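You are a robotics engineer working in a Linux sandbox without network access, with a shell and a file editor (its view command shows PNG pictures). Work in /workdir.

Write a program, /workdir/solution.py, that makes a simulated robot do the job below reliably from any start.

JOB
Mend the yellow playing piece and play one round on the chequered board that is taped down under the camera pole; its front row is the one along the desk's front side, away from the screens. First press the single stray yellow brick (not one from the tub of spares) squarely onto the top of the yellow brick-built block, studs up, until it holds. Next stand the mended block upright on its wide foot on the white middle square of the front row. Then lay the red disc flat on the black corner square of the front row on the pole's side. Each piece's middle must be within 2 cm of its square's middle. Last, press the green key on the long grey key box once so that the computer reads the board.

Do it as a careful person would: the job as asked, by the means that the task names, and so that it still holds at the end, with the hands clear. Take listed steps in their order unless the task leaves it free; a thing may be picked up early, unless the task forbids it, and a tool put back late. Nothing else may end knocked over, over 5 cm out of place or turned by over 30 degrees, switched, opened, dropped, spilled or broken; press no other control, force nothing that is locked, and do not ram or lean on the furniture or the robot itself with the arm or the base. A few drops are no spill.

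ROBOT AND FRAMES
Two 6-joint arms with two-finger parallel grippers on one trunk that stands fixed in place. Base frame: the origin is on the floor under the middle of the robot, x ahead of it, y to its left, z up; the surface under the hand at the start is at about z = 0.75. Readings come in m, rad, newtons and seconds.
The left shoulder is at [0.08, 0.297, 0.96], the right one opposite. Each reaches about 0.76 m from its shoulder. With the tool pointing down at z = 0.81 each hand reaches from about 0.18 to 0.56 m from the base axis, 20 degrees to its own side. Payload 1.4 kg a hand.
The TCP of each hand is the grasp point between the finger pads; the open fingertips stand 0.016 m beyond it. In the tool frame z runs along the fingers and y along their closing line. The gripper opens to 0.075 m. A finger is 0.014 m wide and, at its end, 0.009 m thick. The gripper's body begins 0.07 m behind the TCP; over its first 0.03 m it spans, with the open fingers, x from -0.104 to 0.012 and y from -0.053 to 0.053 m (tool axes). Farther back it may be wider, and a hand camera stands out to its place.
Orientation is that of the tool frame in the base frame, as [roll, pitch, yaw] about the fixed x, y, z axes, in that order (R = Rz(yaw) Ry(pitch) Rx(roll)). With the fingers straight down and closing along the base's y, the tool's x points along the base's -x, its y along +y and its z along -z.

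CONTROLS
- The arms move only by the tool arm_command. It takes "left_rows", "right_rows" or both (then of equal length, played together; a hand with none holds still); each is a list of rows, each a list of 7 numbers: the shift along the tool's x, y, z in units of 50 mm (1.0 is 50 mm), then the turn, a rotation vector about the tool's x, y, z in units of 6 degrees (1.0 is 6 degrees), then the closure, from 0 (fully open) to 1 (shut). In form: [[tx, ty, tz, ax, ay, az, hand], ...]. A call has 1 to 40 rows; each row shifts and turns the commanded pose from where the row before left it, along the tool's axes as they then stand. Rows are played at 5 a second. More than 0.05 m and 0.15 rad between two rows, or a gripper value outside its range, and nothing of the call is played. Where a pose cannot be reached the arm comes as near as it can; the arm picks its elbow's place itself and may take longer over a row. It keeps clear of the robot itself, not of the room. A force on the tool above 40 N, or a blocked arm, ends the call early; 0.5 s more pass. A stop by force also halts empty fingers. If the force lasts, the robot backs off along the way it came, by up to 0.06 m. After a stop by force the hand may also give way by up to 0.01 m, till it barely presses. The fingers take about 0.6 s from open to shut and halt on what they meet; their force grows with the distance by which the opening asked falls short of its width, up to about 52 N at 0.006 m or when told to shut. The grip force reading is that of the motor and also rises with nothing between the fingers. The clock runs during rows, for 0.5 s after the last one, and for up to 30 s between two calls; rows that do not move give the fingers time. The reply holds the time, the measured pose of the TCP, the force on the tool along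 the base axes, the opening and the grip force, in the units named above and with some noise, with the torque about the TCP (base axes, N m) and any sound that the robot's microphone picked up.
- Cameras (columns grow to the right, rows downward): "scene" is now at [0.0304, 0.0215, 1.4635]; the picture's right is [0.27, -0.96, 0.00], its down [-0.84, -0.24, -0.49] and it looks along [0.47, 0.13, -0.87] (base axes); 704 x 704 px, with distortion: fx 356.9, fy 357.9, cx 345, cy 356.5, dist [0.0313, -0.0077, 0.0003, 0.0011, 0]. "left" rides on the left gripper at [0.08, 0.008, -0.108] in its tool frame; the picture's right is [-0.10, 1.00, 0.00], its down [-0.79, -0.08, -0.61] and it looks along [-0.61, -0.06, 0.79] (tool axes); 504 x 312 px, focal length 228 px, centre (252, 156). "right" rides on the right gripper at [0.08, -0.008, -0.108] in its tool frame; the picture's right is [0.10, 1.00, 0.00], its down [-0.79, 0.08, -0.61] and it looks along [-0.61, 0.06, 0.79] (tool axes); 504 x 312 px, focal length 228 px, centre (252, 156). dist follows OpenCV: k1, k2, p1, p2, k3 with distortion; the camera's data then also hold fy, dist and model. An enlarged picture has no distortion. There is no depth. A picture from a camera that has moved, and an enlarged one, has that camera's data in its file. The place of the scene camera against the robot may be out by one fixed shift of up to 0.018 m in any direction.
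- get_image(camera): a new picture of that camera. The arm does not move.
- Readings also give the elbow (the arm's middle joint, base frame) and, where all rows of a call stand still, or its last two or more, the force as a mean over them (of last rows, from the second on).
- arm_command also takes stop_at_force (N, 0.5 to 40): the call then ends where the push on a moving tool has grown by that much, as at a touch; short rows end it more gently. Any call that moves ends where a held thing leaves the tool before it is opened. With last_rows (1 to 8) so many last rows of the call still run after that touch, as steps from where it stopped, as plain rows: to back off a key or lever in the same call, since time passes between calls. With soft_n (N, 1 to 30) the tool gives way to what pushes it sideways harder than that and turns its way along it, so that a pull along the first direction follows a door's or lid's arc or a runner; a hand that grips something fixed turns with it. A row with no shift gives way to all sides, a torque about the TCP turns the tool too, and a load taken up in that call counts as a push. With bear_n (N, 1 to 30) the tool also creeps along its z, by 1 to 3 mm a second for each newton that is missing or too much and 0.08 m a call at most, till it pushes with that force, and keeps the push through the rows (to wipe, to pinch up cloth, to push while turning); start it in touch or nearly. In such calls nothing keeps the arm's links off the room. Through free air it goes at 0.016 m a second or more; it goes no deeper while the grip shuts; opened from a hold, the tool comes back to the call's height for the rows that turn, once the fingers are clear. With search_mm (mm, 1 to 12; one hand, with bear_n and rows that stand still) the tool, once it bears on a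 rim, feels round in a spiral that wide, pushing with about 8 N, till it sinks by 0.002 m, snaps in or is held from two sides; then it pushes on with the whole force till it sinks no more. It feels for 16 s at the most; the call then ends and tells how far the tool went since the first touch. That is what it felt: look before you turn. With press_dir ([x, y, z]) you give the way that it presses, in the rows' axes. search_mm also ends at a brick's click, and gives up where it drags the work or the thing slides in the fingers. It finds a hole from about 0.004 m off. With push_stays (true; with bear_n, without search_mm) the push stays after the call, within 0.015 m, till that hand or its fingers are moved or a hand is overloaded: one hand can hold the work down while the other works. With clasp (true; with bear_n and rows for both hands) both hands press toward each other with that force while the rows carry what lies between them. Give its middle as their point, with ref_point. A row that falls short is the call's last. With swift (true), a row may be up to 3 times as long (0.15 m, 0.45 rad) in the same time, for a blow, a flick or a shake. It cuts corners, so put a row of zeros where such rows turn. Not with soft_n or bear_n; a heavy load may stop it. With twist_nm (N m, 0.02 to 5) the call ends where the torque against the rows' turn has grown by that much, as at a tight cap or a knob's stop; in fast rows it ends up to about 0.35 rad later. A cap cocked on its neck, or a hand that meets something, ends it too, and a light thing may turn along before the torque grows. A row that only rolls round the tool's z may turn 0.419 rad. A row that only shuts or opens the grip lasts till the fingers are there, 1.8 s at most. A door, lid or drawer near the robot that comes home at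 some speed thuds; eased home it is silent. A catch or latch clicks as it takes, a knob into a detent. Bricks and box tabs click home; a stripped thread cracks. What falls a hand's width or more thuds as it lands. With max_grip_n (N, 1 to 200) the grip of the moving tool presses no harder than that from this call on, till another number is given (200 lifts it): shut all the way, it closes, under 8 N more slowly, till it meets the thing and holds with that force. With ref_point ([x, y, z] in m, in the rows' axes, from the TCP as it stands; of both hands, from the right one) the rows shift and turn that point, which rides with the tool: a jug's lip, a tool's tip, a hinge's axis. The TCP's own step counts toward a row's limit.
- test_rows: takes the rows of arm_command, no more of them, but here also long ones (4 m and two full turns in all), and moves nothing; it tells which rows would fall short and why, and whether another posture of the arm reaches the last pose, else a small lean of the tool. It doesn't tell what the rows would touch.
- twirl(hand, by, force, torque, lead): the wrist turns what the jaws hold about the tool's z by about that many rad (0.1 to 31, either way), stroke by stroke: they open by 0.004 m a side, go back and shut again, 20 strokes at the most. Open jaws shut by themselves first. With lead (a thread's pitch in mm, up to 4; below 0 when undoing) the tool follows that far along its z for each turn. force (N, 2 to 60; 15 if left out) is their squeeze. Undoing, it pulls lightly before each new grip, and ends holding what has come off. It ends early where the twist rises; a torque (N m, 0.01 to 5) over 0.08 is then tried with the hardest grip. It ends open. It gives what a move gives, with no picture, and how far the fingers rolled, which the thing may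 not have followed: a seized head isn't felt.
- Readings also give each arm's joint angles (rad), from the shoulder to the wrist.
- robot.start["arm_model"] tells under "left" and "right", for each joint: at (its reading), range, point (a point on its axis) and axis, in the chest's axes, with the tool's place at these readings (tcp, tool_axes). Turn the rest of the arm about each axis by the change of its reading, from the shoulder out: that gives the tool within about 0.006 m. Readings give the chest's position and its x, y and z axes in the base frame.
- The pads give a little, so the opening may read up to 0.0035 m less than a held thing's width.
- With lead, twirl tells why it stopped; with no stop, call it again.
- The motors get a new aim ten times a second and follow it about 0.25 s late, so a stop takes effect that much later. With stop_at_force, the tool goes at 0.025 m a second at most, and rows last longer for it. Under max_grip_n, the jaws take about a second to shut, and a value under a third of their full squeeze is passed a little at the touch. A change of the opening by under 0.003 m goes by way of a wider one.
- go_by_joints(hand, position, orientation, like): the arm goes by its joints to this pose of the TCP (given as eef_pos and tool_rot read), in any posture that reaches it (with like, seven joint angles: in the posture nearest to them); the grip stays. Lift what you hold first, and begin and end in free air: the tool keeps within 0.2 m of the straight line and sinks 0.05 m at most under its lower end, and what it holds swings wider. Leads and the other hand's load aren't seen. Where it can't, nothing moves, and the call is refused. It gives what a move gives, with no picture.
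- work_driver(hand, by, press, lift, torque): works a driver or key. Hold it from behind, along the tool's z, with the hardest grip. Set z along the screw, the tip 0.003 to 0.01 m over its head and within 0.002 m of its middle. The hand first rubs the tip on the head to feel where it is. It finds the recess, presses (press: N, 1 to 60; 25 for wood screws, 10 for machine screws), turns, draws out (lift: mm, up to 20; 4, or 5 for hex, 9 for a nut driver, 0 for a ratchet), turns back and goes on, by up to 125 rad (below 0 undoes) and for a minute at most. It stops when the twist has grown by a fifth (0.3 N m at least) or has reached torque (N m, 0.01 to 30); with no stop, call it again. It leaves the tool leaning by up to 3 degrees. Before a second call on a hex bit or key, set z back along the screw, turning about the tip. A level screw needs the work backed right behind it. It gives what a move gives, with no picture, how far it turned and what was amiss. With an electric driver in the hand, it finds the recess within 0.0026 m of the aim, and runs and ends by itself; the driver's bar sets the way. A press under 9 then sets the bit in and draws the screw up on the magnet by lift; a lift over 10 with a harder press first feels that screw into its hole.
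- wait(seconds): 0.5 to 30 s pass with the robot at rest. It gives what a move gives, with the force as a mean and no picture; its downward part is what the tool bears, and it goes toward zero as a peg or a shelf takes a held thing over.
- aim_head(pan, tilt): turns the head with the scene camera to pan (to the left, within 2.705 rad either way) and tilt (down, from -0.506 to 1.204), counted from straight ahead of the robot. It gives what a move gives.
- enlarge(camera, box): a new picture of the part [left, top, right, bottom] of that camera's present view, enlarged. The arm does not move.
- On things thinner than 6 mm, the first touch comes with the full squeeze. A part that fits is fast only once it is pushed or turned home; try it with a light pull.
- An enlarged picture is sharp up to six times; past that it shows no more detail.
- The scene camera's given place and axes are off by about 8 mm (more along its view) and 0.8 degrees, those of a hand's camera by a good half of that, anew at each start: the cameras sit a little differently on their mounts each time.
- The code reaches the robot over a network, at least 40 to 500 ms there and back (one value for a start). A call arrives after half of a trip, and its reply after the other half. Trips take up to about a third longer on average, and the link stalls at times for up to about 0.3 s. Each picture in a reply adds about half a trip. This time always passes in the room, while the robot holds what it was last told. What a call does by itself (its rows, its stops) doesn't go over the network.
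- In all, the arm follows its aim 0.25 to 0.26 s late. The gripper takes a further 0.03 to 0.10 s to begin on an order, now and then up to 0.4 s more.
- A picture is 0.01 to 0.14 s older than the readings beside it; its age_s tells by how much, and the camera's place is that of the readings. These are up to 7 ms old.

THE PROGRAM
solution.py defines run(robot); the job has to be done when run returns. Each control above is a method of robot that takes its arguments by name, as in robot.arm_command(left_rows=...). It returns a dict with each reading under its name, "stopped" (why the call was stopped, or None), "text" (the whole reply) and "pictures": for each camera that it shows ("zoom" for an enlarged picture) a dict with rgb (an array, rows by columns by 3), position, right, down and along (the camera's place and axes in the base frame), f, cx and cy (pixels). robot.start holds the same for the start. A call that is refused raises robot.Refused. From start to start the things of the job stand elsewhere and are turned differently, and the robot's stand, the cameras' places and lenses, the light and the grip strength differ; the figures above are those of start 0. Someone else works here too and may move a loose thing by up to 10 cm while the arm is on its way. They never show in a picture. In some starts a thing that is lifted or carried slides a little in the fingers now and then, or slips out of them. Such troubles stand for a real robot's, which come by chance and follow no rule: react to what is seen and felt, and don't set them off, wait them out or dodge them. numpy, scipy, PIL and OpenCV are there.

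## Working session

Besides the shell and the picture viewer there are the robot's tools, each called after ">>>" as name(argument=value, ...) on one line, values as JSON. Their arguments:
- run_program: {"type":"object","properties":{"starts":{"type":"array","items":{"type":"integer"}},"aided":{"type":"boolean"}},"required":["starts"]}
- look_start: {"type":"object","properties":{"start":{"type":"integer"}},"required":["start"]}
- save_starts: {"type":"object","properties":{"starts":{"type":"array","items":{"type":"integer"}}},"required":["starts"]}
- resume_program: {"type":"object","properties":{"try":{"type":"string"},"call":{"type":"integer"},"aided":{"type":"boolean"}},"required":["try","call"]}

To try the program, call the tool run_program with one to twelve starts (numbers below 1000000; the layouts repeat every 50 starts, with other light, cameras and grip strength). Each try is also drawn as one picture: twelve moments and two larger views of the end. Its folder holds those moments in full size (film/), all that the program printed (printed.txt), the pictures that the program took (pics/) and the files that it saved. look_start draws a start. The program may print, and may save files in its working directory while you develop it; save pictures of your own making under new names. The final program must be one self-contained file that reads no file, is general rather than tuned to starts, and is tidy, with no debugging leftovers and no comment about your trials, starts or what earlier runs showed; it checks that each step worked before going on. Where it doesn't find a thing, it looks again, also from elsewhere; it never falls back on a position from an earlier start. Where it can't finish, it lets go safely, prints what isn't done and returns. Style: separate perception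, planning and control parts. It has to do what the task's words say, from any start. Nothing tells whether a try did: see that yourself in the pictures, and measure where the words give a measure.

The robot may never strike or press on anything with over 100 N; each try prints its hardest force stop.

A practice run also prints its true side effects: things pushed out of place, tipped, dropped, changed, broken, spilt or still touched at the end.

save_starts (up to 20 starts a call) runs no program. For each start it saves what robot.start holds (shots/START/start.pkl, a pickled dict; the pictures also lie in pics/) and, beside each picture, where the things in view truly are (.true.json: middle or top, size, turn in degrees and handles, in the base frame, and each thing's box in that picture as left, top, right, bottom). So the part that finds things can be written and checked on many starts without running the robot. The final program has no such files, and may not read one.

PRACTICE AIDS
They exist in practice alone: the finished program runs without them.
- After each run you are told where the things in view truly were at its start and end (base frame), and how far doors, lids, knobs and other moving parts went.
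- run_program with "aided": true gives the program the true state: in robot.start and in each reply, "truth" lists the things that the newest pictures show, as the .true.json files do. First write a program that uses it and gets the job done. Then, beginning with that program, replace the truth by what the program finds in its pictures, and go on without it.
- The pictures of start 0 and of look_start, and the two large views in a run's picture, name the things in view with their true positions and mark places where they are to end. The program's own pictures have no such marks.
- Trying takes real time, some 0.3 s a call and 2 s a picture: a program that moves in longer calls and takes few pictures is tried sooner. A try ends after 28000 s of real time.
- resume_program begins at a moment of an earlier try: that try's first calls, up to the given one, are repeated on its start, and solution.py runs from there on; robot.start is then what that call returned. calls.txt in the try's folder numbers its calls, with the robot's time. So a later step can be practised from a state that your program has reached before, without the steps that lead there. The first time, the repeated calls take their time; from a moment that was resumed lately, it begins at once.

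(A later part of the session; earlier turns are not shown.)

View /workdir/dev/both.png

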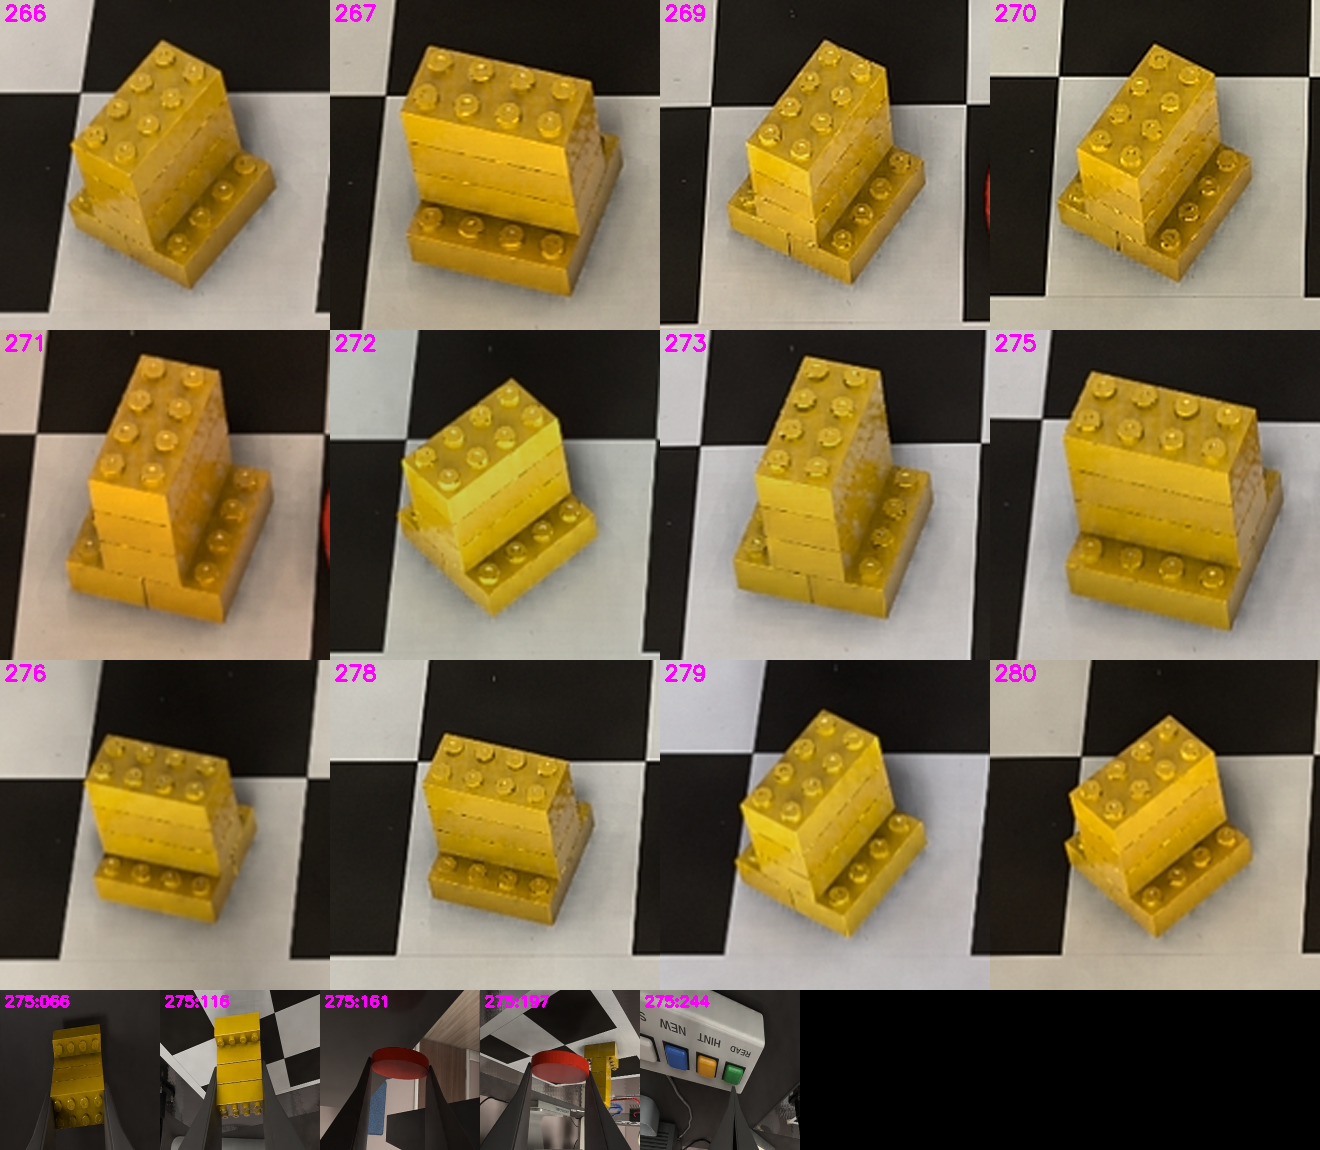

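>>> run_program(starts=[282,283,284,285,287,288,289,290,291,293,294,295], aided=false)

```text
start 282: the program ran to its end; ended at 337 s after 200 calls; force stops 0; side effects: none; picture: runs/070_start282/film.png
truly, at the start (base frame, m): middle brick middle [0.399, 0.205, 0.774], turned 150.0 degrees; block middle [0.403, 0.212, 0.755], turned 150.0 degrees; front centre square top [0.666, -0.012, 0.753], turned -135.0 degrees; disc middle [0.489, 0.001, 0.753], turned -94.0 degrees; front right square top [0.625, -0.053, 0.753], turned -135.0 degrees; read key middle [0.463, -0.243, 0.782], slid to -0.0 (shut 0.0, open 0.002); lower brick middle [0.399, 0.205, 0.764], turned 150.0 degrees; foot brick middle [0.395, 0.198, 0.755], turned 150.0 degrees; hint key middle [0.439, -0.267, 0.781], slid to -0.0 (shut 0.0, open 0.002); new key middle [0.415, -0.291, 0.781], slid to -0.0 (shut 0.0, open 0.002); top brick middle [0.566, 0.184, 0.755], turned -135.0 degrees; key box middle [0.407, -0.293, 0.765], turned -135.0 degrees; save key middle [0.391, -0.315, 0.781], slid to -0.0 (shut 0.0, open 0.002); level dial middle [0.359, -0.344, 0.788], turned to 0.0 degrees (shut 0.0, open 70.0); camera lead middle [0.589, -0.343, 1.079]; piece tray middle [0.276, -0.467, 0.761], turned -135.0 degrees
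truly, at the end (base frame, m): middle brick middle [0.675, -0.007, 0.777], turned 125.0 degrees; block middle [0.682, -0.002, 0.758], turned 125.0 degrees; front centre square top [0.666, -0.012, 0.753], turned -135.0 degrees; disc middle [0.624, -0.054, 0.756], turned -123.0 degrees; front right square top [0.625, -0.053, 0.753], turned -135.0 degrees; read key middle [0.463, -0.243, 0.782], slid to -0.0 (shut 0.0, open 0.002); level dial middle [0.359, -0.344, 0.788], turned to 0.0 degrees (shut 0.0, open 70.0); piece tray middle [0.276, -0.467, 0.761], turned -135.0 degrees; save key middle [0.391, -0.315, 0.781], slid to -0.0 (shut 0.0, open 0.002); new key middle [0.415, -0.291, 0.781], slid to -0.0 (shut 0.0, open 0.002); key box middle [0.407, -0.293, 0.765], turned -135.0 degrees; hint key middle [0.439, -0.267, 0.781], slid to -0.0 (shut 0.0, open 0.002); spare brick middle [0.424, -0.541, 0.759], turned -48.0 degrees; spare brick middle [0.439, -0.526, 0.759], turned -45.0 degrees; spare brick middle [0.455, -0.51, 0.759], turned -40.0 degrees; spare brick middle [0.471, -0.495, 0.759], turned -40.0 degrees
truly, parts that move: read key slides from 0 (shut) to 2 (open) mm: -0 at the start, -0 to 1.5 on the way, -0 at the end; hint key slides from 0 (shut) to 2 (open) mm: -0 at the start, -0 to -0 on the way, -0 at the end; new key slides from 0 (shut) to 2 (open) mm: -0 at the start, -0 to -0 on the way, -0 at the end; save key slides from 0 (shut) to 2 (open) mm: -0 at the start, -0 to -0 on the way, -0 at the end; level dial turns from 0 (shut) to 70 (open) degrees: 0 at the start, 0 to 0 on the way, 0 at the end; camera shutter slides from 0 (shut) to 22 (open) mm: 22 at the start, 22 to 22 on the way, 22 at the end; computer power key slides from 0 (shut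) to 2 (open) mm: -0 at the start, -0 to -0 on the way, -0 at the end; wide monitor power key slides from 0 (shut) to 2 (open) mm: -0 at the start, -0 to -0 on the way, -0 at the end
All steps are done.

start 283: the program ran to its end; ended at 279 s after 186 calls; force stops 0; side effects: none; picture: runs/070_start283/film.png
truly, at the start (base frame, m): middle brick middle [0.261, 0.193, 0.774], turned 130.0 degrees; block middle [0.267, 0.198, 0.755], turned 130.0 degrees; front centre square top [0.529, 0.163, 0.753], turned -90.0 degrees; disc middle [0.254, -0.037, 0.753], turned 12.0 degrees; front right square top [0.529, 0.105, 0.753], turned -90.0 degrees; read key middle [0.549, -0.144, 0.782], slid to -0.0 (shut 0.0, open 0.002); lower brick middle [0.261, 0.193, 0.764], turned 130.0 degrees; top brick middle [0.32, 0.23, 0.755], turned -90.0 degrees; foot brick middle [0.255, 0.188, 0.755], turned 130.0 degrees; camera shutter middle [0.573, 0.141, 1.225], slid to 0.022 (shut 0.0, open 0.022); hint key middle [0.549, -0.178, 0.781], slid to -0.0 (shut 0.0, open 0.002); new key middle [0.549, -0.212, 0.781], slid to -0.0 (shut 0.0, open 0.002); key box middle [0.545, -0.22, 0.765], turned -90.0 degrees; save key middle [0.549, -0.246, 0.781], slid to -0.0 (shut 0.0, open 0.002); level dial middle [0.547, -0.29, 0.788], turned to 0.0 degrees (shut 0.0, open 70.0); white wire middle [0.55, 0.501, 0.754]
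truly, at the end (base frame, m): middle brick middle [0.526, 0.168, 0.777], turned 59.0 degrees; block middle [0.533, 0.164, 0.758], turned 59.0 degrees; front centre square top [0.529, 0.163, 0.753], turned -90.0 degrees; disc middle [0.529, 0.1, 0.756], turned 52.0 degrees; front right square top [0.529, 0.105, 0.753], turned -90.0 degrees; read key middle [0.549, -0.144, 0.782], slid to -0.0 (shut 0.0, open 0.002); level dial middle [0.547, -0.29, 0.788], turned to 0.0 degrees (shut 0.0, open 70.0); save key middle [0.549, -0.246, 0.781], slid to -0.0 (shut 0.0, open 0.002); new key middle [0.549, -0.212, 0.781], slid to -0.0 (shut 0.0, open 0.002); key box middle [0.545, -0.22, 0.765], turned -90.0 degrees; white wire middle [0.55, 0.501, 0.754]; piece tray middle [0.575, -0.435, 0.761], turned -90.0 degrees; top brick middle [0.526, 0.168, 0.787], turned -121.0 degrees; hint key middle [0.549, -0.178, 0.781], slid to -0.0 (shut 0.0, open 0.002); foot brick middle [0.519, 0.173, 0.758], turned 59.0 degrees; lower brick middle [0.526, 0.168, 0.768], turned 59.0 degrees
truly, parts that move: read key slides from 0 (shut) to 2 (open) mm: -0 at the start, -0 to 1.5 on the way, -0 at the end; camera shutter slides from 0 (shut) to 22 (open) mm: 22 at the start, 22 to 22 on the way, 22 at the end; hint key slides from 0 (shut) to 2 (open) mm: -0 at the start, -0 to -0 on the way, -0 at the end; new key slides from 0 (shut) to 2 (open) mm: -0 at the start, -0 to -0 on the way, -0 at the end; save key slides from 0 (shut) to 2 (open) mm: -0 at the start, -0 to -0 on the way, -0 at the end; level dial turns from 0 (shut) to 70 (open) degrees: 0 at the start, 0 to 0 on the way, 0 at the end; upright monitor power key slides from 0 (shut) to 2 (open) mm: -0 at the start, -0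 to -0 on the way, -0 at the end; brighter key slides from 0 (shut) to 2 (open) mm: -0 at the start, -0 to -0 on the way, -0 at the end
All steps are done.

start 284: the program ran to its end; ended at 433 s after 276 calls; force stops 0; side effects: none; picture: runs/070_start284/film.png
truly, at the start (base frame, m): middle brick middle [0.181, 0.087, 0.774], turned 115.0 degrees; front centre square top [0.529, 0.163, 0.753], turned -90.0 degrees; disc middle [0.334, -0.024, 0.753], turned 127.0 degrees; front right square top [0.529, 0.105, 0.753], turned -90.0 degrees; read key middle [0.549, -0.144, 0.782], slid to -0.0 (shut 0.0, open 0.002); top brick middle [0.32, 0.23, 0.755], turned -90.0 degrees; hint key middle [0.549, -0.178, 0.781], slid to -0.0 (shut 0.0, open 0.002); new key middle [0.549, -0.212, 0.781], slid to -0.0 (shut 0.0, open 0.002); key box middle [0.545, -0.22, 0.765], turned -90.0 degrees; save key middle [0.549, -0.246, 0.781], slid to -0.0 (shut 0.0, open 0.002); camera shutter middle [0.573, 0.141, 1.225], slid to 0.022 (shut 0.0, open 0.022); white wire middle [0.55, 0.5, 0.754]; level dial middle [0.547, -0.29, 0.788], turned to 0.0 degrees (shut 0.0, open 70.0); red wire middle [0.589, 0.518, 0.754]
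truly, at the end (base frame, m): middle brick middle [0.526, 0.172, 0.777], turned 60.0 degrees; block middle [0.533, 0.168, 0.758], turned 60.0 degrees; front centre square top [0.529, 0.163, 0.753], turned -90.0 degrees; disc middle [0.531, 0.108, 0.756], turned 139.0 degrees; front right square top [0.529, 0.105, 0.753], turned -90.0 degrees; read key middle [0.549, -0.144, 0.782], slid to -0.0 (shut 0.0, open 0.002); level dial middle [0.547, -0.29, 0.788], turned to 0.0 degrees (shut 0.0, open 70.0); save key middle [0.549, -0.246, 0.781], slid to -0.0 (shut 0.0, open 0.002); white wire middle [0.55, 0.5, 0.754]; new key middle [0.549, -0.212, 0.781], slid to -0.0 (shut 0.0, open 0.002); key box middle [0.545, -0.22, 0.765], turned -90.0 degrees; top brick middle [0.526, 0.172, 0.787], turned -120.0 degrees; piece tray middle [0.575, -0.435, 0.761], turned -90.0 degrees; foot brick middle [0.519, 0.176, 0.758], turned 60.0 degrees; lower brick middle [0.526, 0.172, 0.768], turned 60.0 degrees; hint key middle [0.549, -0.178, 0.781], slid to -0.0 (shut 0.0, open 0.002)
truly, parts that move: read key slides from 0 (shut) to 2 (open) mm: -0 at the start, -0 to 1.5 on the way, -0 at the end; hint key slides from 0 (shut) to 2 (open) mm: -0 at the start, -0 to -0 on the way, -0 at the end; new key slides from 0 (shut) to 2 (open) mm: -0 at the start, -0 to -0 on the way, -0 at the end; save key slides from 0 (shut) to 2 (open) mm: -0 at the start, -0 to -0 on the way, -0 at the end; camera shutter slides from 0 (shut) to 22 (open) mm: 22 at the start, 22 to 22 on the way, 22 at the end; level dial turns from 0 (shut) to 70 (open) degrees: 0 at the start, 0 to 0 on the way, 0 at the end; upright monitor power key slides from 0 (shut) to 2 (open) mm: -0 at the start, -0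 to -0 on the way, -0 at the end; brighter key slides from 0 (shut) to 2 (open) mm: -0 at the start, -0 to -0 on the way, -0 at the end
Setback: stopped in row 5 (left hand): the held thing left the tool; the commanded pose is now the measured one
All steps are done.

start 285: the program ran to its end; ended at 352 s after 202 calls; force stops 0; side effects: none; picture: runs/070_start285/film.png
truly, at the start (base frame, m): middle brick middle [0.37, -0.028, 0.774], turned 84.0 degrees; block middle [0.378, -0.029, 0.755], turned 84.0 degrees; front centre square top [0.529, 0.113, 0.753], turned -90.0 degrees; disc middle [0.261, -0.201, 0.753], turned -72.0 degrees; front right square top [0.529, 0.055, 0.753], turned -90.0 degrees; read key middle [0.549, -0.194, 0.782], slid to -0.0 (shut 0.0, open 0.002); lower brick middle [0.37, -0.028, 0.764], turned 84.0 degrees; top brick middle [0.32, 0.18, 0.755], turned -90.0 degrees; foot brick middle [0.362, -0.027, 0.755], turned 84.0 degrees; hint key middle [0.549, -0.228, 0.781], slid to -0.0 (shut 0.0, open 0.002); new key middle [0.549, -0.262, 0.781], slid to -0.0 (shut 0.0, open 0.002); save key middle [0.549, -0.296, 0.781], slid to -0.0 (shut 0.0, open 0.002); key box middle [0.545, -0.27, 0.765], turned -90.0 degrees; level dial middle [0.547, -0.34, 0.788], turned to 0.0 degrees (shut 0.0, open 70.0); camera shutter middle [0.573, 0.091, 1.225], slid to 0.022 (shut 0.0, open 0.022); camera lead middle [0.709, -0.176, 1.079]
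truly, at the end (base frame, m): middle brick middle [0.532, 0.115, 0.777], turned 75.0 degrees; block middle [0.54, 0.113, 0.758], turned 75.0 degrees; front centre square top [0.529, 0.113, 0.753], turned -90.0 degrees; disc middle [0.532, 0.054, 0.756], turned -115.0 degrees; front right square top [0.529, 0.055, 0.753], turned -90.0 degrees; read key middle [0.549, -0.194, 0.782], slid to -0.0 (shut 0.0, open 0.002); level dial middle [0.547, -0.34, 0.788], turned to 0.0 degrees (shut 0.0, open 70.0); save key middle [0.549, -0.296, 0.781], slid to -0.0 (shut 0.0, open 0.002); new key middle [0.549, -0.262, 0.781], slid to -0.0 (shut 0.0, open 0.002); key box middle [0.545, -0.27, 0.765], turned -90.0 degrees; white wire middle [0.55, 0.45, 0.754]; hint key middle [0.549, -0.228, 0.781], slid to -0.0 (shut 0.0, open 0.002); piece tray middle [0.575, -0.485, 0.761], turned -90.0 degrees; red wire middle [0.589, 0.468, 0.754]; top brick middle [0.532, 0.115, 0.787], turned -105.0 degrees; foot brick middle [0.524, 0.117, 0.758], turned 75.0 degrees
truly, parts that move: read key slides from 0 (shut) to 2 (open) mm: -0 at the start, -0 to 1.5 on the way, -0 at the end; hint key slides from 0 (shut) to 2 (open) mm: -0 at the start, -0 to -0 on the way, -0 at the end; new key slides from 0 (shut) to 2 (open) mm: -0 at the start, -0 to -0 on the way, -0 at the end; save key slides from 0 (shut) to 2 (open) mm: -0 at the start, -0 to -0 on the way, -0 at the end; level dial turns from 0 (shut) to 70 (open) degrees: 0 at the start, 0 to 0 on the way, 0 at the end; camera shutter slides from 0 (shut) to 22 (open) mm: 22 at the start, 22 to 22 on the way, 22 at the end; wide monitor power key slides from 0 (shut) to 2 (open) mm: -0 at the start, -0 to -0 on the way, -0 at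 the end
All steps are done.

start 287: the program ran to its end; ended at 356 s after 189 calls; force stops 0; side effects: none; picture: runs/070_start287/film.png
truly, at the start (base frame, m): middle brick middle [0.335, -0.061, 0.774], turned -168.0 degrees; block middle [0.333, -0.053, 0.755], turned -168.0 degrees; front centre square top [0.579, 0.113, 0.753], turned -90.0 degrees; disc middle [0.434, -0.011, 0.753], turned 59.0 degrees; front right square top [0.579, 0.055, 0.753], turned -90.0 degrees; read key middle [0.599, -0.194, 0.782], slid to -0.0 (shut 0.0, open 0.002); top brick middle [0.37, 0.18, 0.755], turned -90.0 degrees; lower brick middle [0.335, -0.061, 0.764], turned -168.0 degrees; foot brick middle [0.337, -0.069, 0.755], turned -168.0 degrees; hint key middle [0.599, -0.228, 0.781], slid to -0.0 (shut 0.0, open 0.002); new key middle [0.599, -0.262, 0.781], slid to -0.0 (shut 0.0, open 0.002); key box middle [0.595, -0.27, 0.765], turned -90.0 degrees; save key middle [0.599, -0.296, 0.781], slid to -0.0 (shut 0.0, open 0.002); level dial middle [0.597, -0.34, 0.788], turned to 0.0 degrees (shut 0.0, open 70.0); camera shutter middle [0.623, 0.091, 1.225], slid to 0.022 (shut 0.0, open 0.022); camera lead middle [0.759, -0.176, 1.079]
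truly, at the end (base frame, m): middle brick middle [0.578, 0.116, 0.777], turned -105.0 degrees; block middle [0.57, 0.118, 0.758], turned -105.0 degrees; front centre square top [0.579, 0.113, 0.753], turned -90.0 degrees; disc middle [0.587, 0.058, 0.756], turned 133.0 degrees; front right square top [0.579, 0.055, 0.753], turned -90.0 degrees; read key middle [0.599, -0.194, 0.782], slid to -0.0 (shut 0.0, open 0.002); level dial middle [0.597, -0.34, 0.788], turned to 0.0 degrees (shut 0.0, open 70.0); save key middle [0.599, -0.296, 0.781], slid to -0.0 (shut 0.0, open 0.002); new key middle [0.599, -0.262, 0.781], slid to -0.0 (shut 0.0, open 0.002); key box middle [0.595, -0.27, 0.765], turned -90.0 degrees; white wire middle [0.6, 0.45, 0.754]; hint key middle [0.599, -0.228, 0.781], slid to -0.0 (shut 0.0, open 0.002); piece tray middle [0.625, -0.485, 0.761], turned -90.0 degrees; red wire middle [0.639, 0.468, 0.754]
truly, parts that move: read key slides from 0 (shut) to 2 (open) mm: -0 at the start, -0 to 1.5 on the way, -0 at the end; hint key slides from 0 (shut) to 2 (open) mm: -0 at the start, -0 to -0 on the way, -0 at the end; new key slides from 0 (shut) to 2 (open) mm: -0 at the start, -0 to -0 on the way, -0 at the end; save key slides from 0 (shut) to 2 (open) mm: -0 at the start, -0 to -0 on the way, -0 at the end; level dial turns from 0 (shut) to 70 (open) degrees: 0 at the start, 0 to 0 on the way, 0 at the end; camera shutter slides from 0 (shut) to 22 (open) mm: 22 at the start, 22 to 22 on the way, 22 at the end; upright monitor power key slides from 0 (shut) to 2 (open) mm: -0 at the start, -0 to -0 on the way, -0 at the end
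All steps are done.

start 288: the program ran to its end; ended at 335 s after 211 calls; force stops 0; side effects: none; picture: runs/070_start288/film.png
truly, at the start (base frame, m): middle brick middle [0.238, -0.006, 0.774], turned 56.0 degrees; block middle [0.245, -0.011, 0.755], turned 56.0 degrees; front centre square top [0.579, 0.063, 0.753], turned -90.0 degrees; disc middle [0.315, -0.265, 0.753], turned -82.0 degrees; front right square top [0.579, 0.005, 0.753], turned -90.0 degrees; read key middle [0.599, -0.244, 0.782], slid to -0.0 (shut 0.0, open 0.002); top brick middle [0.37, 0.13, 0.755], turned -90.0 degrees; lower brick middle [0.238, -0.006, 0.764], turned 56.0 degrees; foot brick middle [0.231, -0.002, 0.755], turned 56.0 degrees; hint key middle [0.599, -0.278, 0.781], slid to -0.0 (shut 0.0, open 0.002); new key middle [0.599, -0.312, 0.781], slid to -0.0 (shut 0.0, open 0.002); key box middle [0.595, -0.32, 0.765], turned -90.0 degrees; save key middle [0.599, -0.346, 0.781], slid to -0.0 (shut 0.0, open 0.002); level dial middle [0.597, -0.39, 0.788], turned to 0.0 degrees (shut 0.0, open 70.0); camera shutter middle [0.623, 0.041, 1.225], slid to 0.022 (shut 0.0, open 0.022); camera lead middle [0.759, -0.226, 1.079]
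truly, at the end (base frame, m): middle brick middle [0.58, 0.063, 0.777], turned 150.0 degrees; block middle [0.584, 0.07, 0.758], turned 150.0 degrees; front centre square top [0.579, 0.063, 0.753], turned -90.0 degrees; disc middle [0.579, 0.003, 0.756], turned -112.0 degrees; front right square top [0.579, 0.005, 0.753], turned -90.0 degrees; read key middle [0.599, -0.244, 0.782], slid to -0.0 (shut 0.0, open 0.002); level dial middle [0.597, -0.39, 0.788], turned to 0.0 degrees (shut 0.0, open 70.0); save key middle [0.599, -0.346, 0.781], slid to -0.0 (shut 0.0, open 0.002); new key middle [0.599, -0.312, 0.781], slid to -0.0 (shut 0.0, open 0.002); key box middle [0.595, -0.32, 0.765], turned -90.0 degrees; hint key middle [0.599, -0.278, 0.781], slid to -0.0 (shut 0.0, open 0.002); white wire middle [0.6, 0.4, 0.754]; red wire middle [0.639, 0.418, 0.754]; computer mouse middle [0.57, 0.635, 0.769], turned -82.0 degrees
truly, parts that move: read key slides from 0 (shut) to 2 (open) mm: -0 at the start, -0 to 1.5 on the way, -0 at the end; hint key slides from 0 (shut) to 2 (open) mm: -0 at the start, -0 to -0 on the way, -0 at the end; new key slides from 0 (shut) to 2 (open) mm: -0 at the start, -0 to -0 on the way, -0 at the end; save key slides from 0 (shut) to 2 (open) mm: -0 at the start, -0 to -0 on the way, -0 at the end; level dial turns from 0 (shut) to 70 (open) degrees: 0 at the start, 0 to 0 on the way, 0 at the end; camera shutter slides from 0 (shut) to 22 (open) mm: 22 at the start, 22 to 22 on the way, 22 at the end; upright monitor power key slides from 0 (shut) to 2 (open) mm: -0 at the start, -0 to -0 on the way, -0 at the end; wide monitor power key slides from 0 (shut) to 2 (open) mm: -0 at the start, -0 to -0 on the way, -0 at the end
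All steps are done.

start 289: the program ran to its end; ended at 295 s after 192 calls; force stops 0; side effects: none; picture: runs/070_start289/film.png
truly, at the start (base frame, m): middle brick middle [0.276, 0.087, 0.774], turned -112.0 degrees; block middle [0.269, 0.09, 0.755], turned -112.0 degrees; front centre square top [0.579, 0.113, 0.753], turned -90.0 degrees; disc middle [0.401, -0.151, 0.753], turned 3.0 degrees; front right square top [0.579, 0.055, 0.753], turned -90.0 degrees; read key middle [0.599, -0.194, 0.782], slid to -0.0 (shut 0.0, open 0.002); lower brick middle [0.276, 0.087, 0.764], turned -112.0 degrees; top brick middle [0.37, 0.18, 0.755], turned -90.0 degrees; foot brick middle [0.283, 0.084, 0.755], turned -112.0 degrees; hint key middle [0.599, -0.228, 0.781], slid to -0.0 (shut 0.0, open 0.002); new key middle [0.599, -0.262, 0.781], slid to -0.0 (shut 0.0, open 0.002); key box middle [0.595, -0.27, 0.765], turned -90.0 degrees; save key middle [0.599, -0.296, 0.781], slid to -0.0 (shut 0.0, open 0.002); level dial middle [0.597, -0.34, 0.788], turned to 0.0 degrees (shut 0.0, open 70.0); camera shutter middle [0.623, 0.091, 1.225], slid to 0.022 (shut 0.0, open 0.022)
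truly, at the end (base frame, m): middle brick middle [0.58, 0.114, 0.777], turned -15.0 degrees; block middle [0.578, 0.106, 0.758], turned -15.0 degrees; front centre square top [0.579, 0.113, 0.753], turned -90.0 degrees; disc middle [0.59, 0.061, 0.756], turned -25.0 degrees; front right square top [0.579, 0.055, 0.753], turned -90.0 degrees; read key middle [0.599, -0.194, 0.782], slid to -0.0 (shut 0.0, open 0.002); level dial middle [0.597, -0.34, 0.788], turned to 0.0 degrees (shut 0.0, open 70.0); save key middle [0.599, -0.296, 0.781], slid to -0.0 (shut 0.0, open 0.002); new key middle [0.599, -0.262, 0.781], slid to -0.0 (shut 0.0, open 0.002); key box middle [0.595, -0.27, 0.765], turned -90.0 degrees; white wire middle [0.6, 0.45, 0.754]; hint key middle [0.599, -0.228, 0.781], slid to -0.0 (shut 0.0, open 0.002); piece tray middle [0.625, -0.485, 0.761], turned -90.0 degrees; red wire middle [0.639, 0.468, 0.754]
truly, parts that move: read key slides from 0 (shut) to 2 (open) mm: -0 at the start, -0 to 1.5 on the way, -0 at the end; hint key slides from 0 (shut) to 2 (open) mm: -0 at the start, -0 to -0 on the way, -0 at the end; new key slides from 0 (shut) to 2 (open) mm: -0 at the start, -0 to -0 on the way, -0 at the end; save key slides from 0 (shut) to 2 (open) mm: -0 at the start, -0 to -0 on the way, -0 at the end; level dial turns from 0 (shut) to 70 (open) degrees: 0 at the start, 0 to 0 on the way, 0 at the end; camera shutter slides from 0 (shut) to 22 (open) mm: 22 at the start, 22 to 22 on the way, 22 at the end; wide monitor power key slides from 0 (shut) to 2 (open) mm: -0 at the start, -0 to -0 on the way, -0 at the end
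All steps are done.

start 290: the program ran to its end; ended at 361 s after 193 calls; force stops 0; side effects: none; picture: runs/070_start290/film.png
truly, at the start (base frame, m): middle brick middle [0.412, 0.024, 0.774], turned -75.0 degrees; block middle [0.404, 0.022, 0.755], turned -75.0 degrees; front centre square top [0.529, 0.113, 0.753], turned -90.0 degrees; disc middle [0.314, -0.091, 0.753], turned 74.0 degrees; front right square top [0.529, 0.055, 0.753], turned -90.0 degrees; read key middle [0.549, -0.194, 0.782], slid to -0.0 (shut 0.0, open 0.002); top brick middle [0.32, 0.18, 0.755], turned -90.0 degrees; lower brick middle [0.412, 0.024, 0.764], turned -75.0 degrees; hint key middle [0.549, -0.228, 0.781], slid to -0.0 (shut 0.0, open 0.002); new key middle [0.549, -0.262, 0.781], slid to -0.0 (shut 0.0, open 0.002); key box middle [0.545, -0.27, 0.765], turned -90.0 degrees; save key middle [0.549, -0.296, 0.781], slid to -0.0 (shut 0.0, open 0.002); level dial middle [0.547, -0.34, 0.788], turned to 0.0 degrees (shut 0.0, open 70.0); camera shutter middle [0.573, 0.091, 1.225], slid to 0.022 (shut 0.0, open 0.022); camera lead middle [0.709, -0.176, 1.079]
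truly, at the end (base frame, m): middle brick middle [0.53, 0.116, 0.777], turned -15.0 degrees; block middle [0.527, 0.108, 0.758], turned -15.0 degrees; front centre square top [0.529, 0.113, 0.753], turned -90.0 degrees; disc middle [0.531, 0.048, 0.756], turned 75.0 degrees; front right square top [0.529, 0.055, 0.753], turned -90.0 degrees; read key middle [0.549, -0.194, 0.782], slid to -0.0 (shut 0.0, open 0.002); level dial middle [0.547, -0.34, 0.788], turned to 0.0 degrees (shut 0.0, open 70.0); save key middle [0.549, -0.296, 0.781], slid to -0.0 (shut 0.0, open 0.002); new key middle [0.549, -0.262, 0.781], slid to -0.0 (shut 0.0, open 0.002); key box middle [0.545, -0.27, 0.765], turned -90.0 degrees; white wire middle [0.55, 0.45, 0.754]; hint key middle [0.549, -0.228, 0.781], slid to -0.0 (shut 0.0, open 0.002); piece tray middle [0.575, -0.485, 0.761], turned -90.0 degrees; red wire middle [0.589, 0.468, 0.754]; top brick middle [0.53, 0.116, 0.787], turned -15.0 degrees; lower brick middle [0.53, 0.116, 0.768], turned -15.0 degrees
truly, parts that move: read key slides from 0 (shut) to 2 (open) mm: -0 at the start, -0 to 1.5 on the way, -0 at the end; hint key slides from 0 (shut) to 2 (open) mm: -0 at the start, -0 to -0 on the way, -0 at the end; new key slides from 0 (shut) to 2 (open) mm: -0 at the start, -0 to -0 on the way, -0 at the end; save key slides from 0 (shut) to 2 (open) mm: -0 at the start, -0 to -0 on the way, -0 at the end; level dial turns from 0 (shut) to 70 (open) degrees: 0 at the start, 0 to 0 on the way, 0 at the end; camera shutter slides from 0 (shut) to 22 (open) mm: 22 at the start, 22 to 22 on the way, 22 at the end; upright monitor power key slides from 0 (shut) to 2 (open) mm: -0 at the start, -0 to -0 on the way, -0 at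 the end; computer power key slides from 0 (shut) to 2 (open) mm: -0 at the start, -0 to -0 on the way, -0 at the end
All steps are done.

start 291: the program ran to its end; ended at 310 s after 208 calls; force stops 0; side effects: none; picture: runs/070_start291/film.png
truly, at the start (base frame, m): middle brick middle [0.344, 0.124, 0.774], turned 134.0 degrees; block middle [0.35, 0.13, 0.755], turned 134.0 degrees; front centre square top [0.529, 0.113, 0.753], turned -90.0 degrees; disc middle [0.266, -0.148, 0.753], turned -159.0 degrees; front right square top [0.529, 0.055, 0.753], turned -90.0 degrees; read key middle [0.549, -0.194, 0.782], slid to -0.0 (shut 0.0, open 0.002); top brick middle [0.32, 0.18, 0.755], turned -90.0 degrees; lower brick middle [0.344, 0.124, 0.764], turned 134.0 degrees; foot brick middle [0.338, 0.118, 0.755], turned 134.0 degrees; hint key middle [0.549, -0.228, 0.781], slid to -0.0 (shut 0.0, open 0.002); new key middle [0.549, -0.262, 0.781], slid to -0.0 (shut 0.0, open 0.002); key box middle [0.545, -0.27, 0.765], turned -90.0 degrees; save key middle [0.549, -0.296, 0.781], slid to -0.0 (shut 0.0, open 0.002); level dial middle [0.547, -0.34, 0.788], turned to 0.0 degrees (shut 0.0, open 70.0); camera shutter middle [0.573, 0.091, 1.225], slid to 0.022 (shut 0.0, open 0.022); white wire middle [0.55, 0.451, 0.754]
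truly, at the end (base frame, m): middle brick middle [0.53, 0.114, 0.777], turned 165.0 degrees; block middle [0.532, 0.122, 0.758], turned 165.0 degrees; front centre square top [0.529, 0.113, 0.753], turned -90.0 degrees; disc middle [0.519, 0.054, 0.756], turned -143.0 degrees; front right square top [0.529, 0.055, 0.753], turned -90.0 degrees; read key middle [0.549, -0.194, 0.782], slid to -0.0 (shut 0.0, open 0.002); level dial middle [0.547, -0.34, 0.788], turned to 0.0 degrees (shut 0.0, open 70.0); save key middle [0.549, -0.296, 0.781], slid to -0.0 (shut 0.0, open 0.002); new key middle [0.549, -0.262, 0.781], slid to -0.0 (shut 0.0, open 0.002); key box middle [0.545, -0.27, 0.765], turned -90.0 degrees; white wire middle [0.55, 0.451, 0.754]; hint key middle [0.549, -0.228, 0.781], slid to -0.0 (shut 0.0, open 0.002); piece tray middle [0.575, -0.485, 0.761], turned -90.0 degrees; red wire middle [0.589, 0.468, 0.754]; top brick middle [0.53, 0.114, 0.787], turned -15.0 degrees; lower brick middle [0.53, 0.114, 0.768], turned 165.0 degrees
truly, parts that move: read key slides from 0 (shut) to 2 (open) mm: -0 at the start, -0 to 1.5 on the way, -0 at the end; hint key slides from 0 (shut) to 2 (open) mm: -0 at the start, -0 to -0 on the way, -0 at the end; new key slides from 0 (shut) to 2 (open) mm: -0 at the start, -0 to -0 on the way, -0 at the end; save key slides from 0 (shut) to 2 (open) mm: -0 at the start, -0 to -0 on the way, -0 at the end; level dial turns from 0 (shut) to 70 (open) degrees: 0 at the start, 0 to 0 on the way, 0 at the end; camera shutter slides from 0 (shut) to 22 (open) mm: 22 at the start, 22 to 22 on the way, 22 at the end; computer power key slides from 0 (shut) to 2 (open) mm: -0 at the start, -0 to -0 on the way, -0 at the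 end
All steps are done.

start 293: the program ran to its end; ended at 434 s after 255 calls; force stops 0; side effects: none; picture: runs/070_start293/film.png
truly, at the start (base frame, m): middle brick middle [0.426, 0.008, 0.774], turned -167.0 degrees; block middle [0.425, 0.016, 0.755], turned -167.0 degrees; front centre square top [0.529, 0.063, 0.753], turned -90.0 degrees; disc middle [0.314, -0.051, 0.753], turned -50.0 degrees; front right square top [0.529, 0.005, 0.753], turned -90.0 degrees; read key middle [0.549, -0.244, 0.782], slid to -0.0 (shut 0.0, open 0.002); top brick middle [0.32, 0.13, 0.755], turned -90.0 degrees; lower brick middle [0.426, 0.008, 0.764], turned -167.0 degrees; foot brick middle [0.428, 0.0, 0.755], turned -167.0 degrees; hint key middle [0.549, -0.278, 0.781], slid to -0.0 (shut 0.0, open 0.002); new key middle [0.549, -0.312, 0.781], slid to -0.0 (shut 0.0, open 0.002); key box middle [0.545, -0.32, 0.765], turned -90.0 degrees; save key middle [0.549, -0.346, 0.781], slid to -0.0 (shut 0.0, open 0.002); camera shutter middle [0.573, 0.041, 1.225], slid to 0.022 (shut 0.0, open 0.022); level dial middle [0.547, -0.39, 0.788], turned to 0.0 degrees (shut 0.0, open 70.0); camera lead middle [0.709, -0.226, 1.079]
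truly, at the end (base frame, m): middle brick middle [0.529, 0.065, 0.777], turned -120.0 degrees; block middle [0.522, 0.069, 0.758], turned -120.0 degrees; front centre square top [0.529, 0.063, 0.753], turned -90.0 degrees; disc middle [0.531, -0.005, 0.756], turned -52.0 degrees; front right square top [0.529, 0.005, 0.753], turned -90.0 degrees; read key middle [0.549, -0.244, 0.782], slid to -0.0 (shut 0.0, open 0.002); level dial middle [0.547, -0.39, 0.788], turned to 0.0 degrees (shut 0.0, open 70.0); save key middle [0.549, -0.346, 0.781], slid to -0.0 (shut 0.0, open 0.002); new key middle [0.549, -0.312, 0.781], slid to -0.0 (shut 0.0, open 0.002); key box middle [0.545, -0.32, 0.765], turned -90.0 degrees; hint key middle [0.549, -0.278, 0.781], slid to -0.0 (shut 0.0, open 0.002); white wire middle [0.55, 0.4, 0.754]; red wire middle [0.589, 0.418, 0.754]; piece tray middle [0.575, -0.535, 0.761], turned -90.0 degrees; computer mouse middle [0.52, 0.635, 0.769], turned -82.0 degrees
truly, parts that move: read key slides from 0 (shut) to 2 (open) mm: -0 at the start, -0 to 1.5 on the way, -0 at the end; hint key slides from 0 (shut) to 2 (open) mm: -0 at the start, -0 to -0 on the way, -0 at the end; new key slides from 0 (shut) to 2 (open) mm: -0 at the start, -0 to -0 on the way, -0 at the end; save key slides from 0 (shut) to 2 (open) mm: -0 at the start, -0 to -0 on the way, -0 at the end; camera shutter slides from 0 (shut) to 22 (open) mm: 22 at the start, 22 to 22 on the way, 22 at the end; level dial turns from 0 (shut) to 70 (open) degrees: 0 at the start, 0 to 0 on the way, 0 at the end; wide monitor power key slides from 0 (shut) to 2 (open) mm: -0 at the start, -0 to -0 on the way, -0 at the end
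All steps are done.

start 294: the program ran to its end; ended at 482 s after 236 calls; force stops 0; side effects: none; picture: runs/070_start294/film.png
truly, at the start (base frame, m): middle brick middle [0.298, -0.034, 0.774], turned -157.0 degrees; block middle [0.295, -0.027, 0.755], turned -157.0 degrees; front centre square top [0.479, 0.113, 0.753], turned -90.0 degrees; disc middle [0.286, -0.099, 0.753], turned -65.0 degrees; front right square top [0.479, 0.055, 0.753], turned -90.0 degrees; read key middle [0.499, -0.194, 0.782], slid to -0.0 (shut 0.0, open 0.002); top brick middle [0.27, 0.18, 0.755], turned -90.0 degrees; lower brick middle [0.298, -0.034, 0.764], turned -157.0 degrees; foot brick middle [0.301, -0.041, 0.755], turned -157.0 degrees; hint key middle [0.499, -0.228, 0.781], slid to -0.0 (shut 0.0, open 0.002); new key middle [0.499, -0.262, 0.781], slid to -0.0 (shut 0.0, open 0.002); camera shutter middle [0.523, 0.091, 1.225], slid to 0.022 (shut 0.0, open 0.022); key box middle [0.495, -0.27, 0.765], turned -90.0 degrees; save key middle [0.499, -0.296, 0.781], slid to -0.0 (shut 0.0, open 0.002); level dial middle [0.497, -0.34, 0.788], turned to 0.0 degrees (shut 0.0, open 70.0); camera lead middle [0.659, -0.176, 1.079]
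truly, at the end (base frame, m): middle brick middle [0.479, 0.116, 0.777], turned 60.0 degrees; block middle [0.486, 0.112, 0.758], turned 60.0 degrees; front centre square top [0.479, 0.113, 0.753], turned -90.0 degrees; disc middle [0.477, 0.053, 0.756], turned 129.0 degrees; front right square top [0.479, 0.055, 0.753], turned -90.0 degrees; read key middle [0.499, -0.194, 0.782], slid to -0.0 (shut 0.0, open 0.002); level dial middle [0.497, -0.34, 0.788], turned to 0.0 degrees (shut 0.0, open 70.0); save key middle [0.499, -0.296, 0.781], slid to -0.0 (shut 0.0, open 0.002); new key middle [0.499, -0.262, 0.781], slid to -0.0 (shut 0.0, open 0.002); key box middle [0.495, -0.27, 0.765], turned -90.0 degrees; white wire middle [0.5, 0.45, 0.754]; hint key middle [0.499, -0.228, 0.781], slid to -0.0 (shut 0.0, open 0.002); piece tray middle [0.525, -0.485, 0.761], turned -90.0 degrees; red wire middle [0.539, 0.468, 0.754]; top brick middle [0.479, 0.116, 0.787], turned -120.0 degrees; foot brick middle [0.472, 0.12, 0.758], turned 60.0 degrees
truly, parts that move: read key slides from 0 (shut) to 2 (open) mm: -0 at the start, -0 to 1.5 on the way, -0 at the end; hint key slides from 0 (shut) to 2 (open) mm: -0 at the start, -0 to -0 on the way, -0 at the end; new key slides from 0 (shut) to 2 (open) mm: -0 at the start, -0 to -0 on the way, -0 at the end; camera shutter slides from 0 (shut) to 22 (open) mm: 22 at the start, 22 to 22 on the way, 22 at the end; save key slides from 0 (shut) to 2 (open) mm: -0 at the start, -0 to -0 on the way, -0 at the end; level dial turns from 0 (shut) to 70 (open) degrees: 0 at the start, 0 to 0 on the way, 0 at the end
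Setback: stopped in row 16 (left hand): the held thing left the tool; the commanded pose is now the measured one
All steps are done.

start 295: the program ran to its end; ended at 378 s after 259 calls; force stops 0; side effects: none; picture: runs/070_start295/film.png
truly, at the start (base frame, m): middle brick middle [0.213, 0.026, 0.774], turned 38.0 degrees; block middle [0.218, 0.02, 0.755], turned 38.0 degrees; front centre square top [0.479, 0.113, 0.753], turned -90.0 degrees; disc middle [0.292, -0.166, 0.753], turned 17.0 degrees; front right square top [0.479, 0.055, 0.753], turned -90.0 degrees; read key middle [0.499, -0.194, 0.782], slid to -0.0 (shut 0.0, open 0.002); top brick middle [0.27, 0.18, 0.755], turned -90.0 degrees; lower brick middle [0.213, 0.026, 0.764], turned 38.0 degrees; foot brick middle [0.208, 0.032, 0.755], turned 38.0 degrees; hint key middle [0.499, -0.228, 0.781], slid to -0.0 (shut 0.0, open 0.002); key box middle [0.495, -0.27, 0.765], turned -90.0 degrees; level dial middle [0.497, -0.34, 0.788], turned to 0.0 degrees (shut 0.0, open 70.0); camera shutter middle [0.523, 0.091, 1.225], slid to 0.022 (shut 0.0, open 0.022); white wire middle [0.5, 0.45, 0.754]; camera lead middle [0.659, -0.176, 1.079]; red wire middle [0.539, 0.468, 0.754]
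truly, at the end (base frame, m): middle brick middle [0.476, 0.118, 0.777], turned 60.0 degrees; block middle [0.483, 0.114, 0.758], turned 60.0 degrees; front centre square top [0.479, 0.113, 0.753], turned -90.0 degrees; disc middle [0.48, 0.05, 0.756], turned 16.0 degrees; front right square top [0.479, 0.055, 0.753], turned -90.0 degrees; read key middle [0.499, -0.194, 0.782], slid to -0.0 (shut 0.0, open 0.002); level dial middle [0.497, -0.34, 0.788], turned to 0.0 degrees (shut 0.0, open 70.0); save key middle [0.499, -0.296, 0.781], slid to -0.0 (shut 0.0, open 0.002); new key middle [0.499, -0.262, 0.781], slid to -0.0 (shut 0.0, open 0.002); key box middle [0.495, -0.27, 0.765], turned -90.0 degrees; white wire middle [0.5, 0.45, 0.754]; hint key middle [0.499, -0.228, 0.781], slid to -0.0 (shut 0.0, open 0.002); piece tray middle [0.525, -0.485, 0.761], turned -90.0 degrees; red wire middle [0.539, 0.468, 0.754]; top brick middle [0.476, 0.118, 0.787], turned 60.0 degrees; foot brick middle [0.469, 0.122, 0.758], turned 60.0 degrees
truly, parts that move: read key slides from 0 (shut) to 2 (open) mm: -0 at the start, -0 to 1.5 on the way, -0 at the end; hint key slides from 0 (shut) to 2 (open) mm: -0 at the start, -0 to -0 on the way, -0 at the end; level dial turns from 0 (shut) to 70 (open) degrees: 0 at the start, 0 to 0 on the way, 0 at the end; camera shutter slides from 0 (shut) to 22 (open) mm: 22 at the start, 22 to 22 on the way, 22 at the end; save key slides from 0 (shut) to 2 (open) mm: -0 at the start, -0 to -0 on the way, -0 at the end; new key slides from 0 (shut) to 2 (open) mm: -0 at the start, -0 to -0 on the way, -0 at the end; upright monitor power key slides from 0 (shut) to 2 (open) mm: -0 at the start, -0 to -0 on the way, -0 at the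 end
All steps are done.
```

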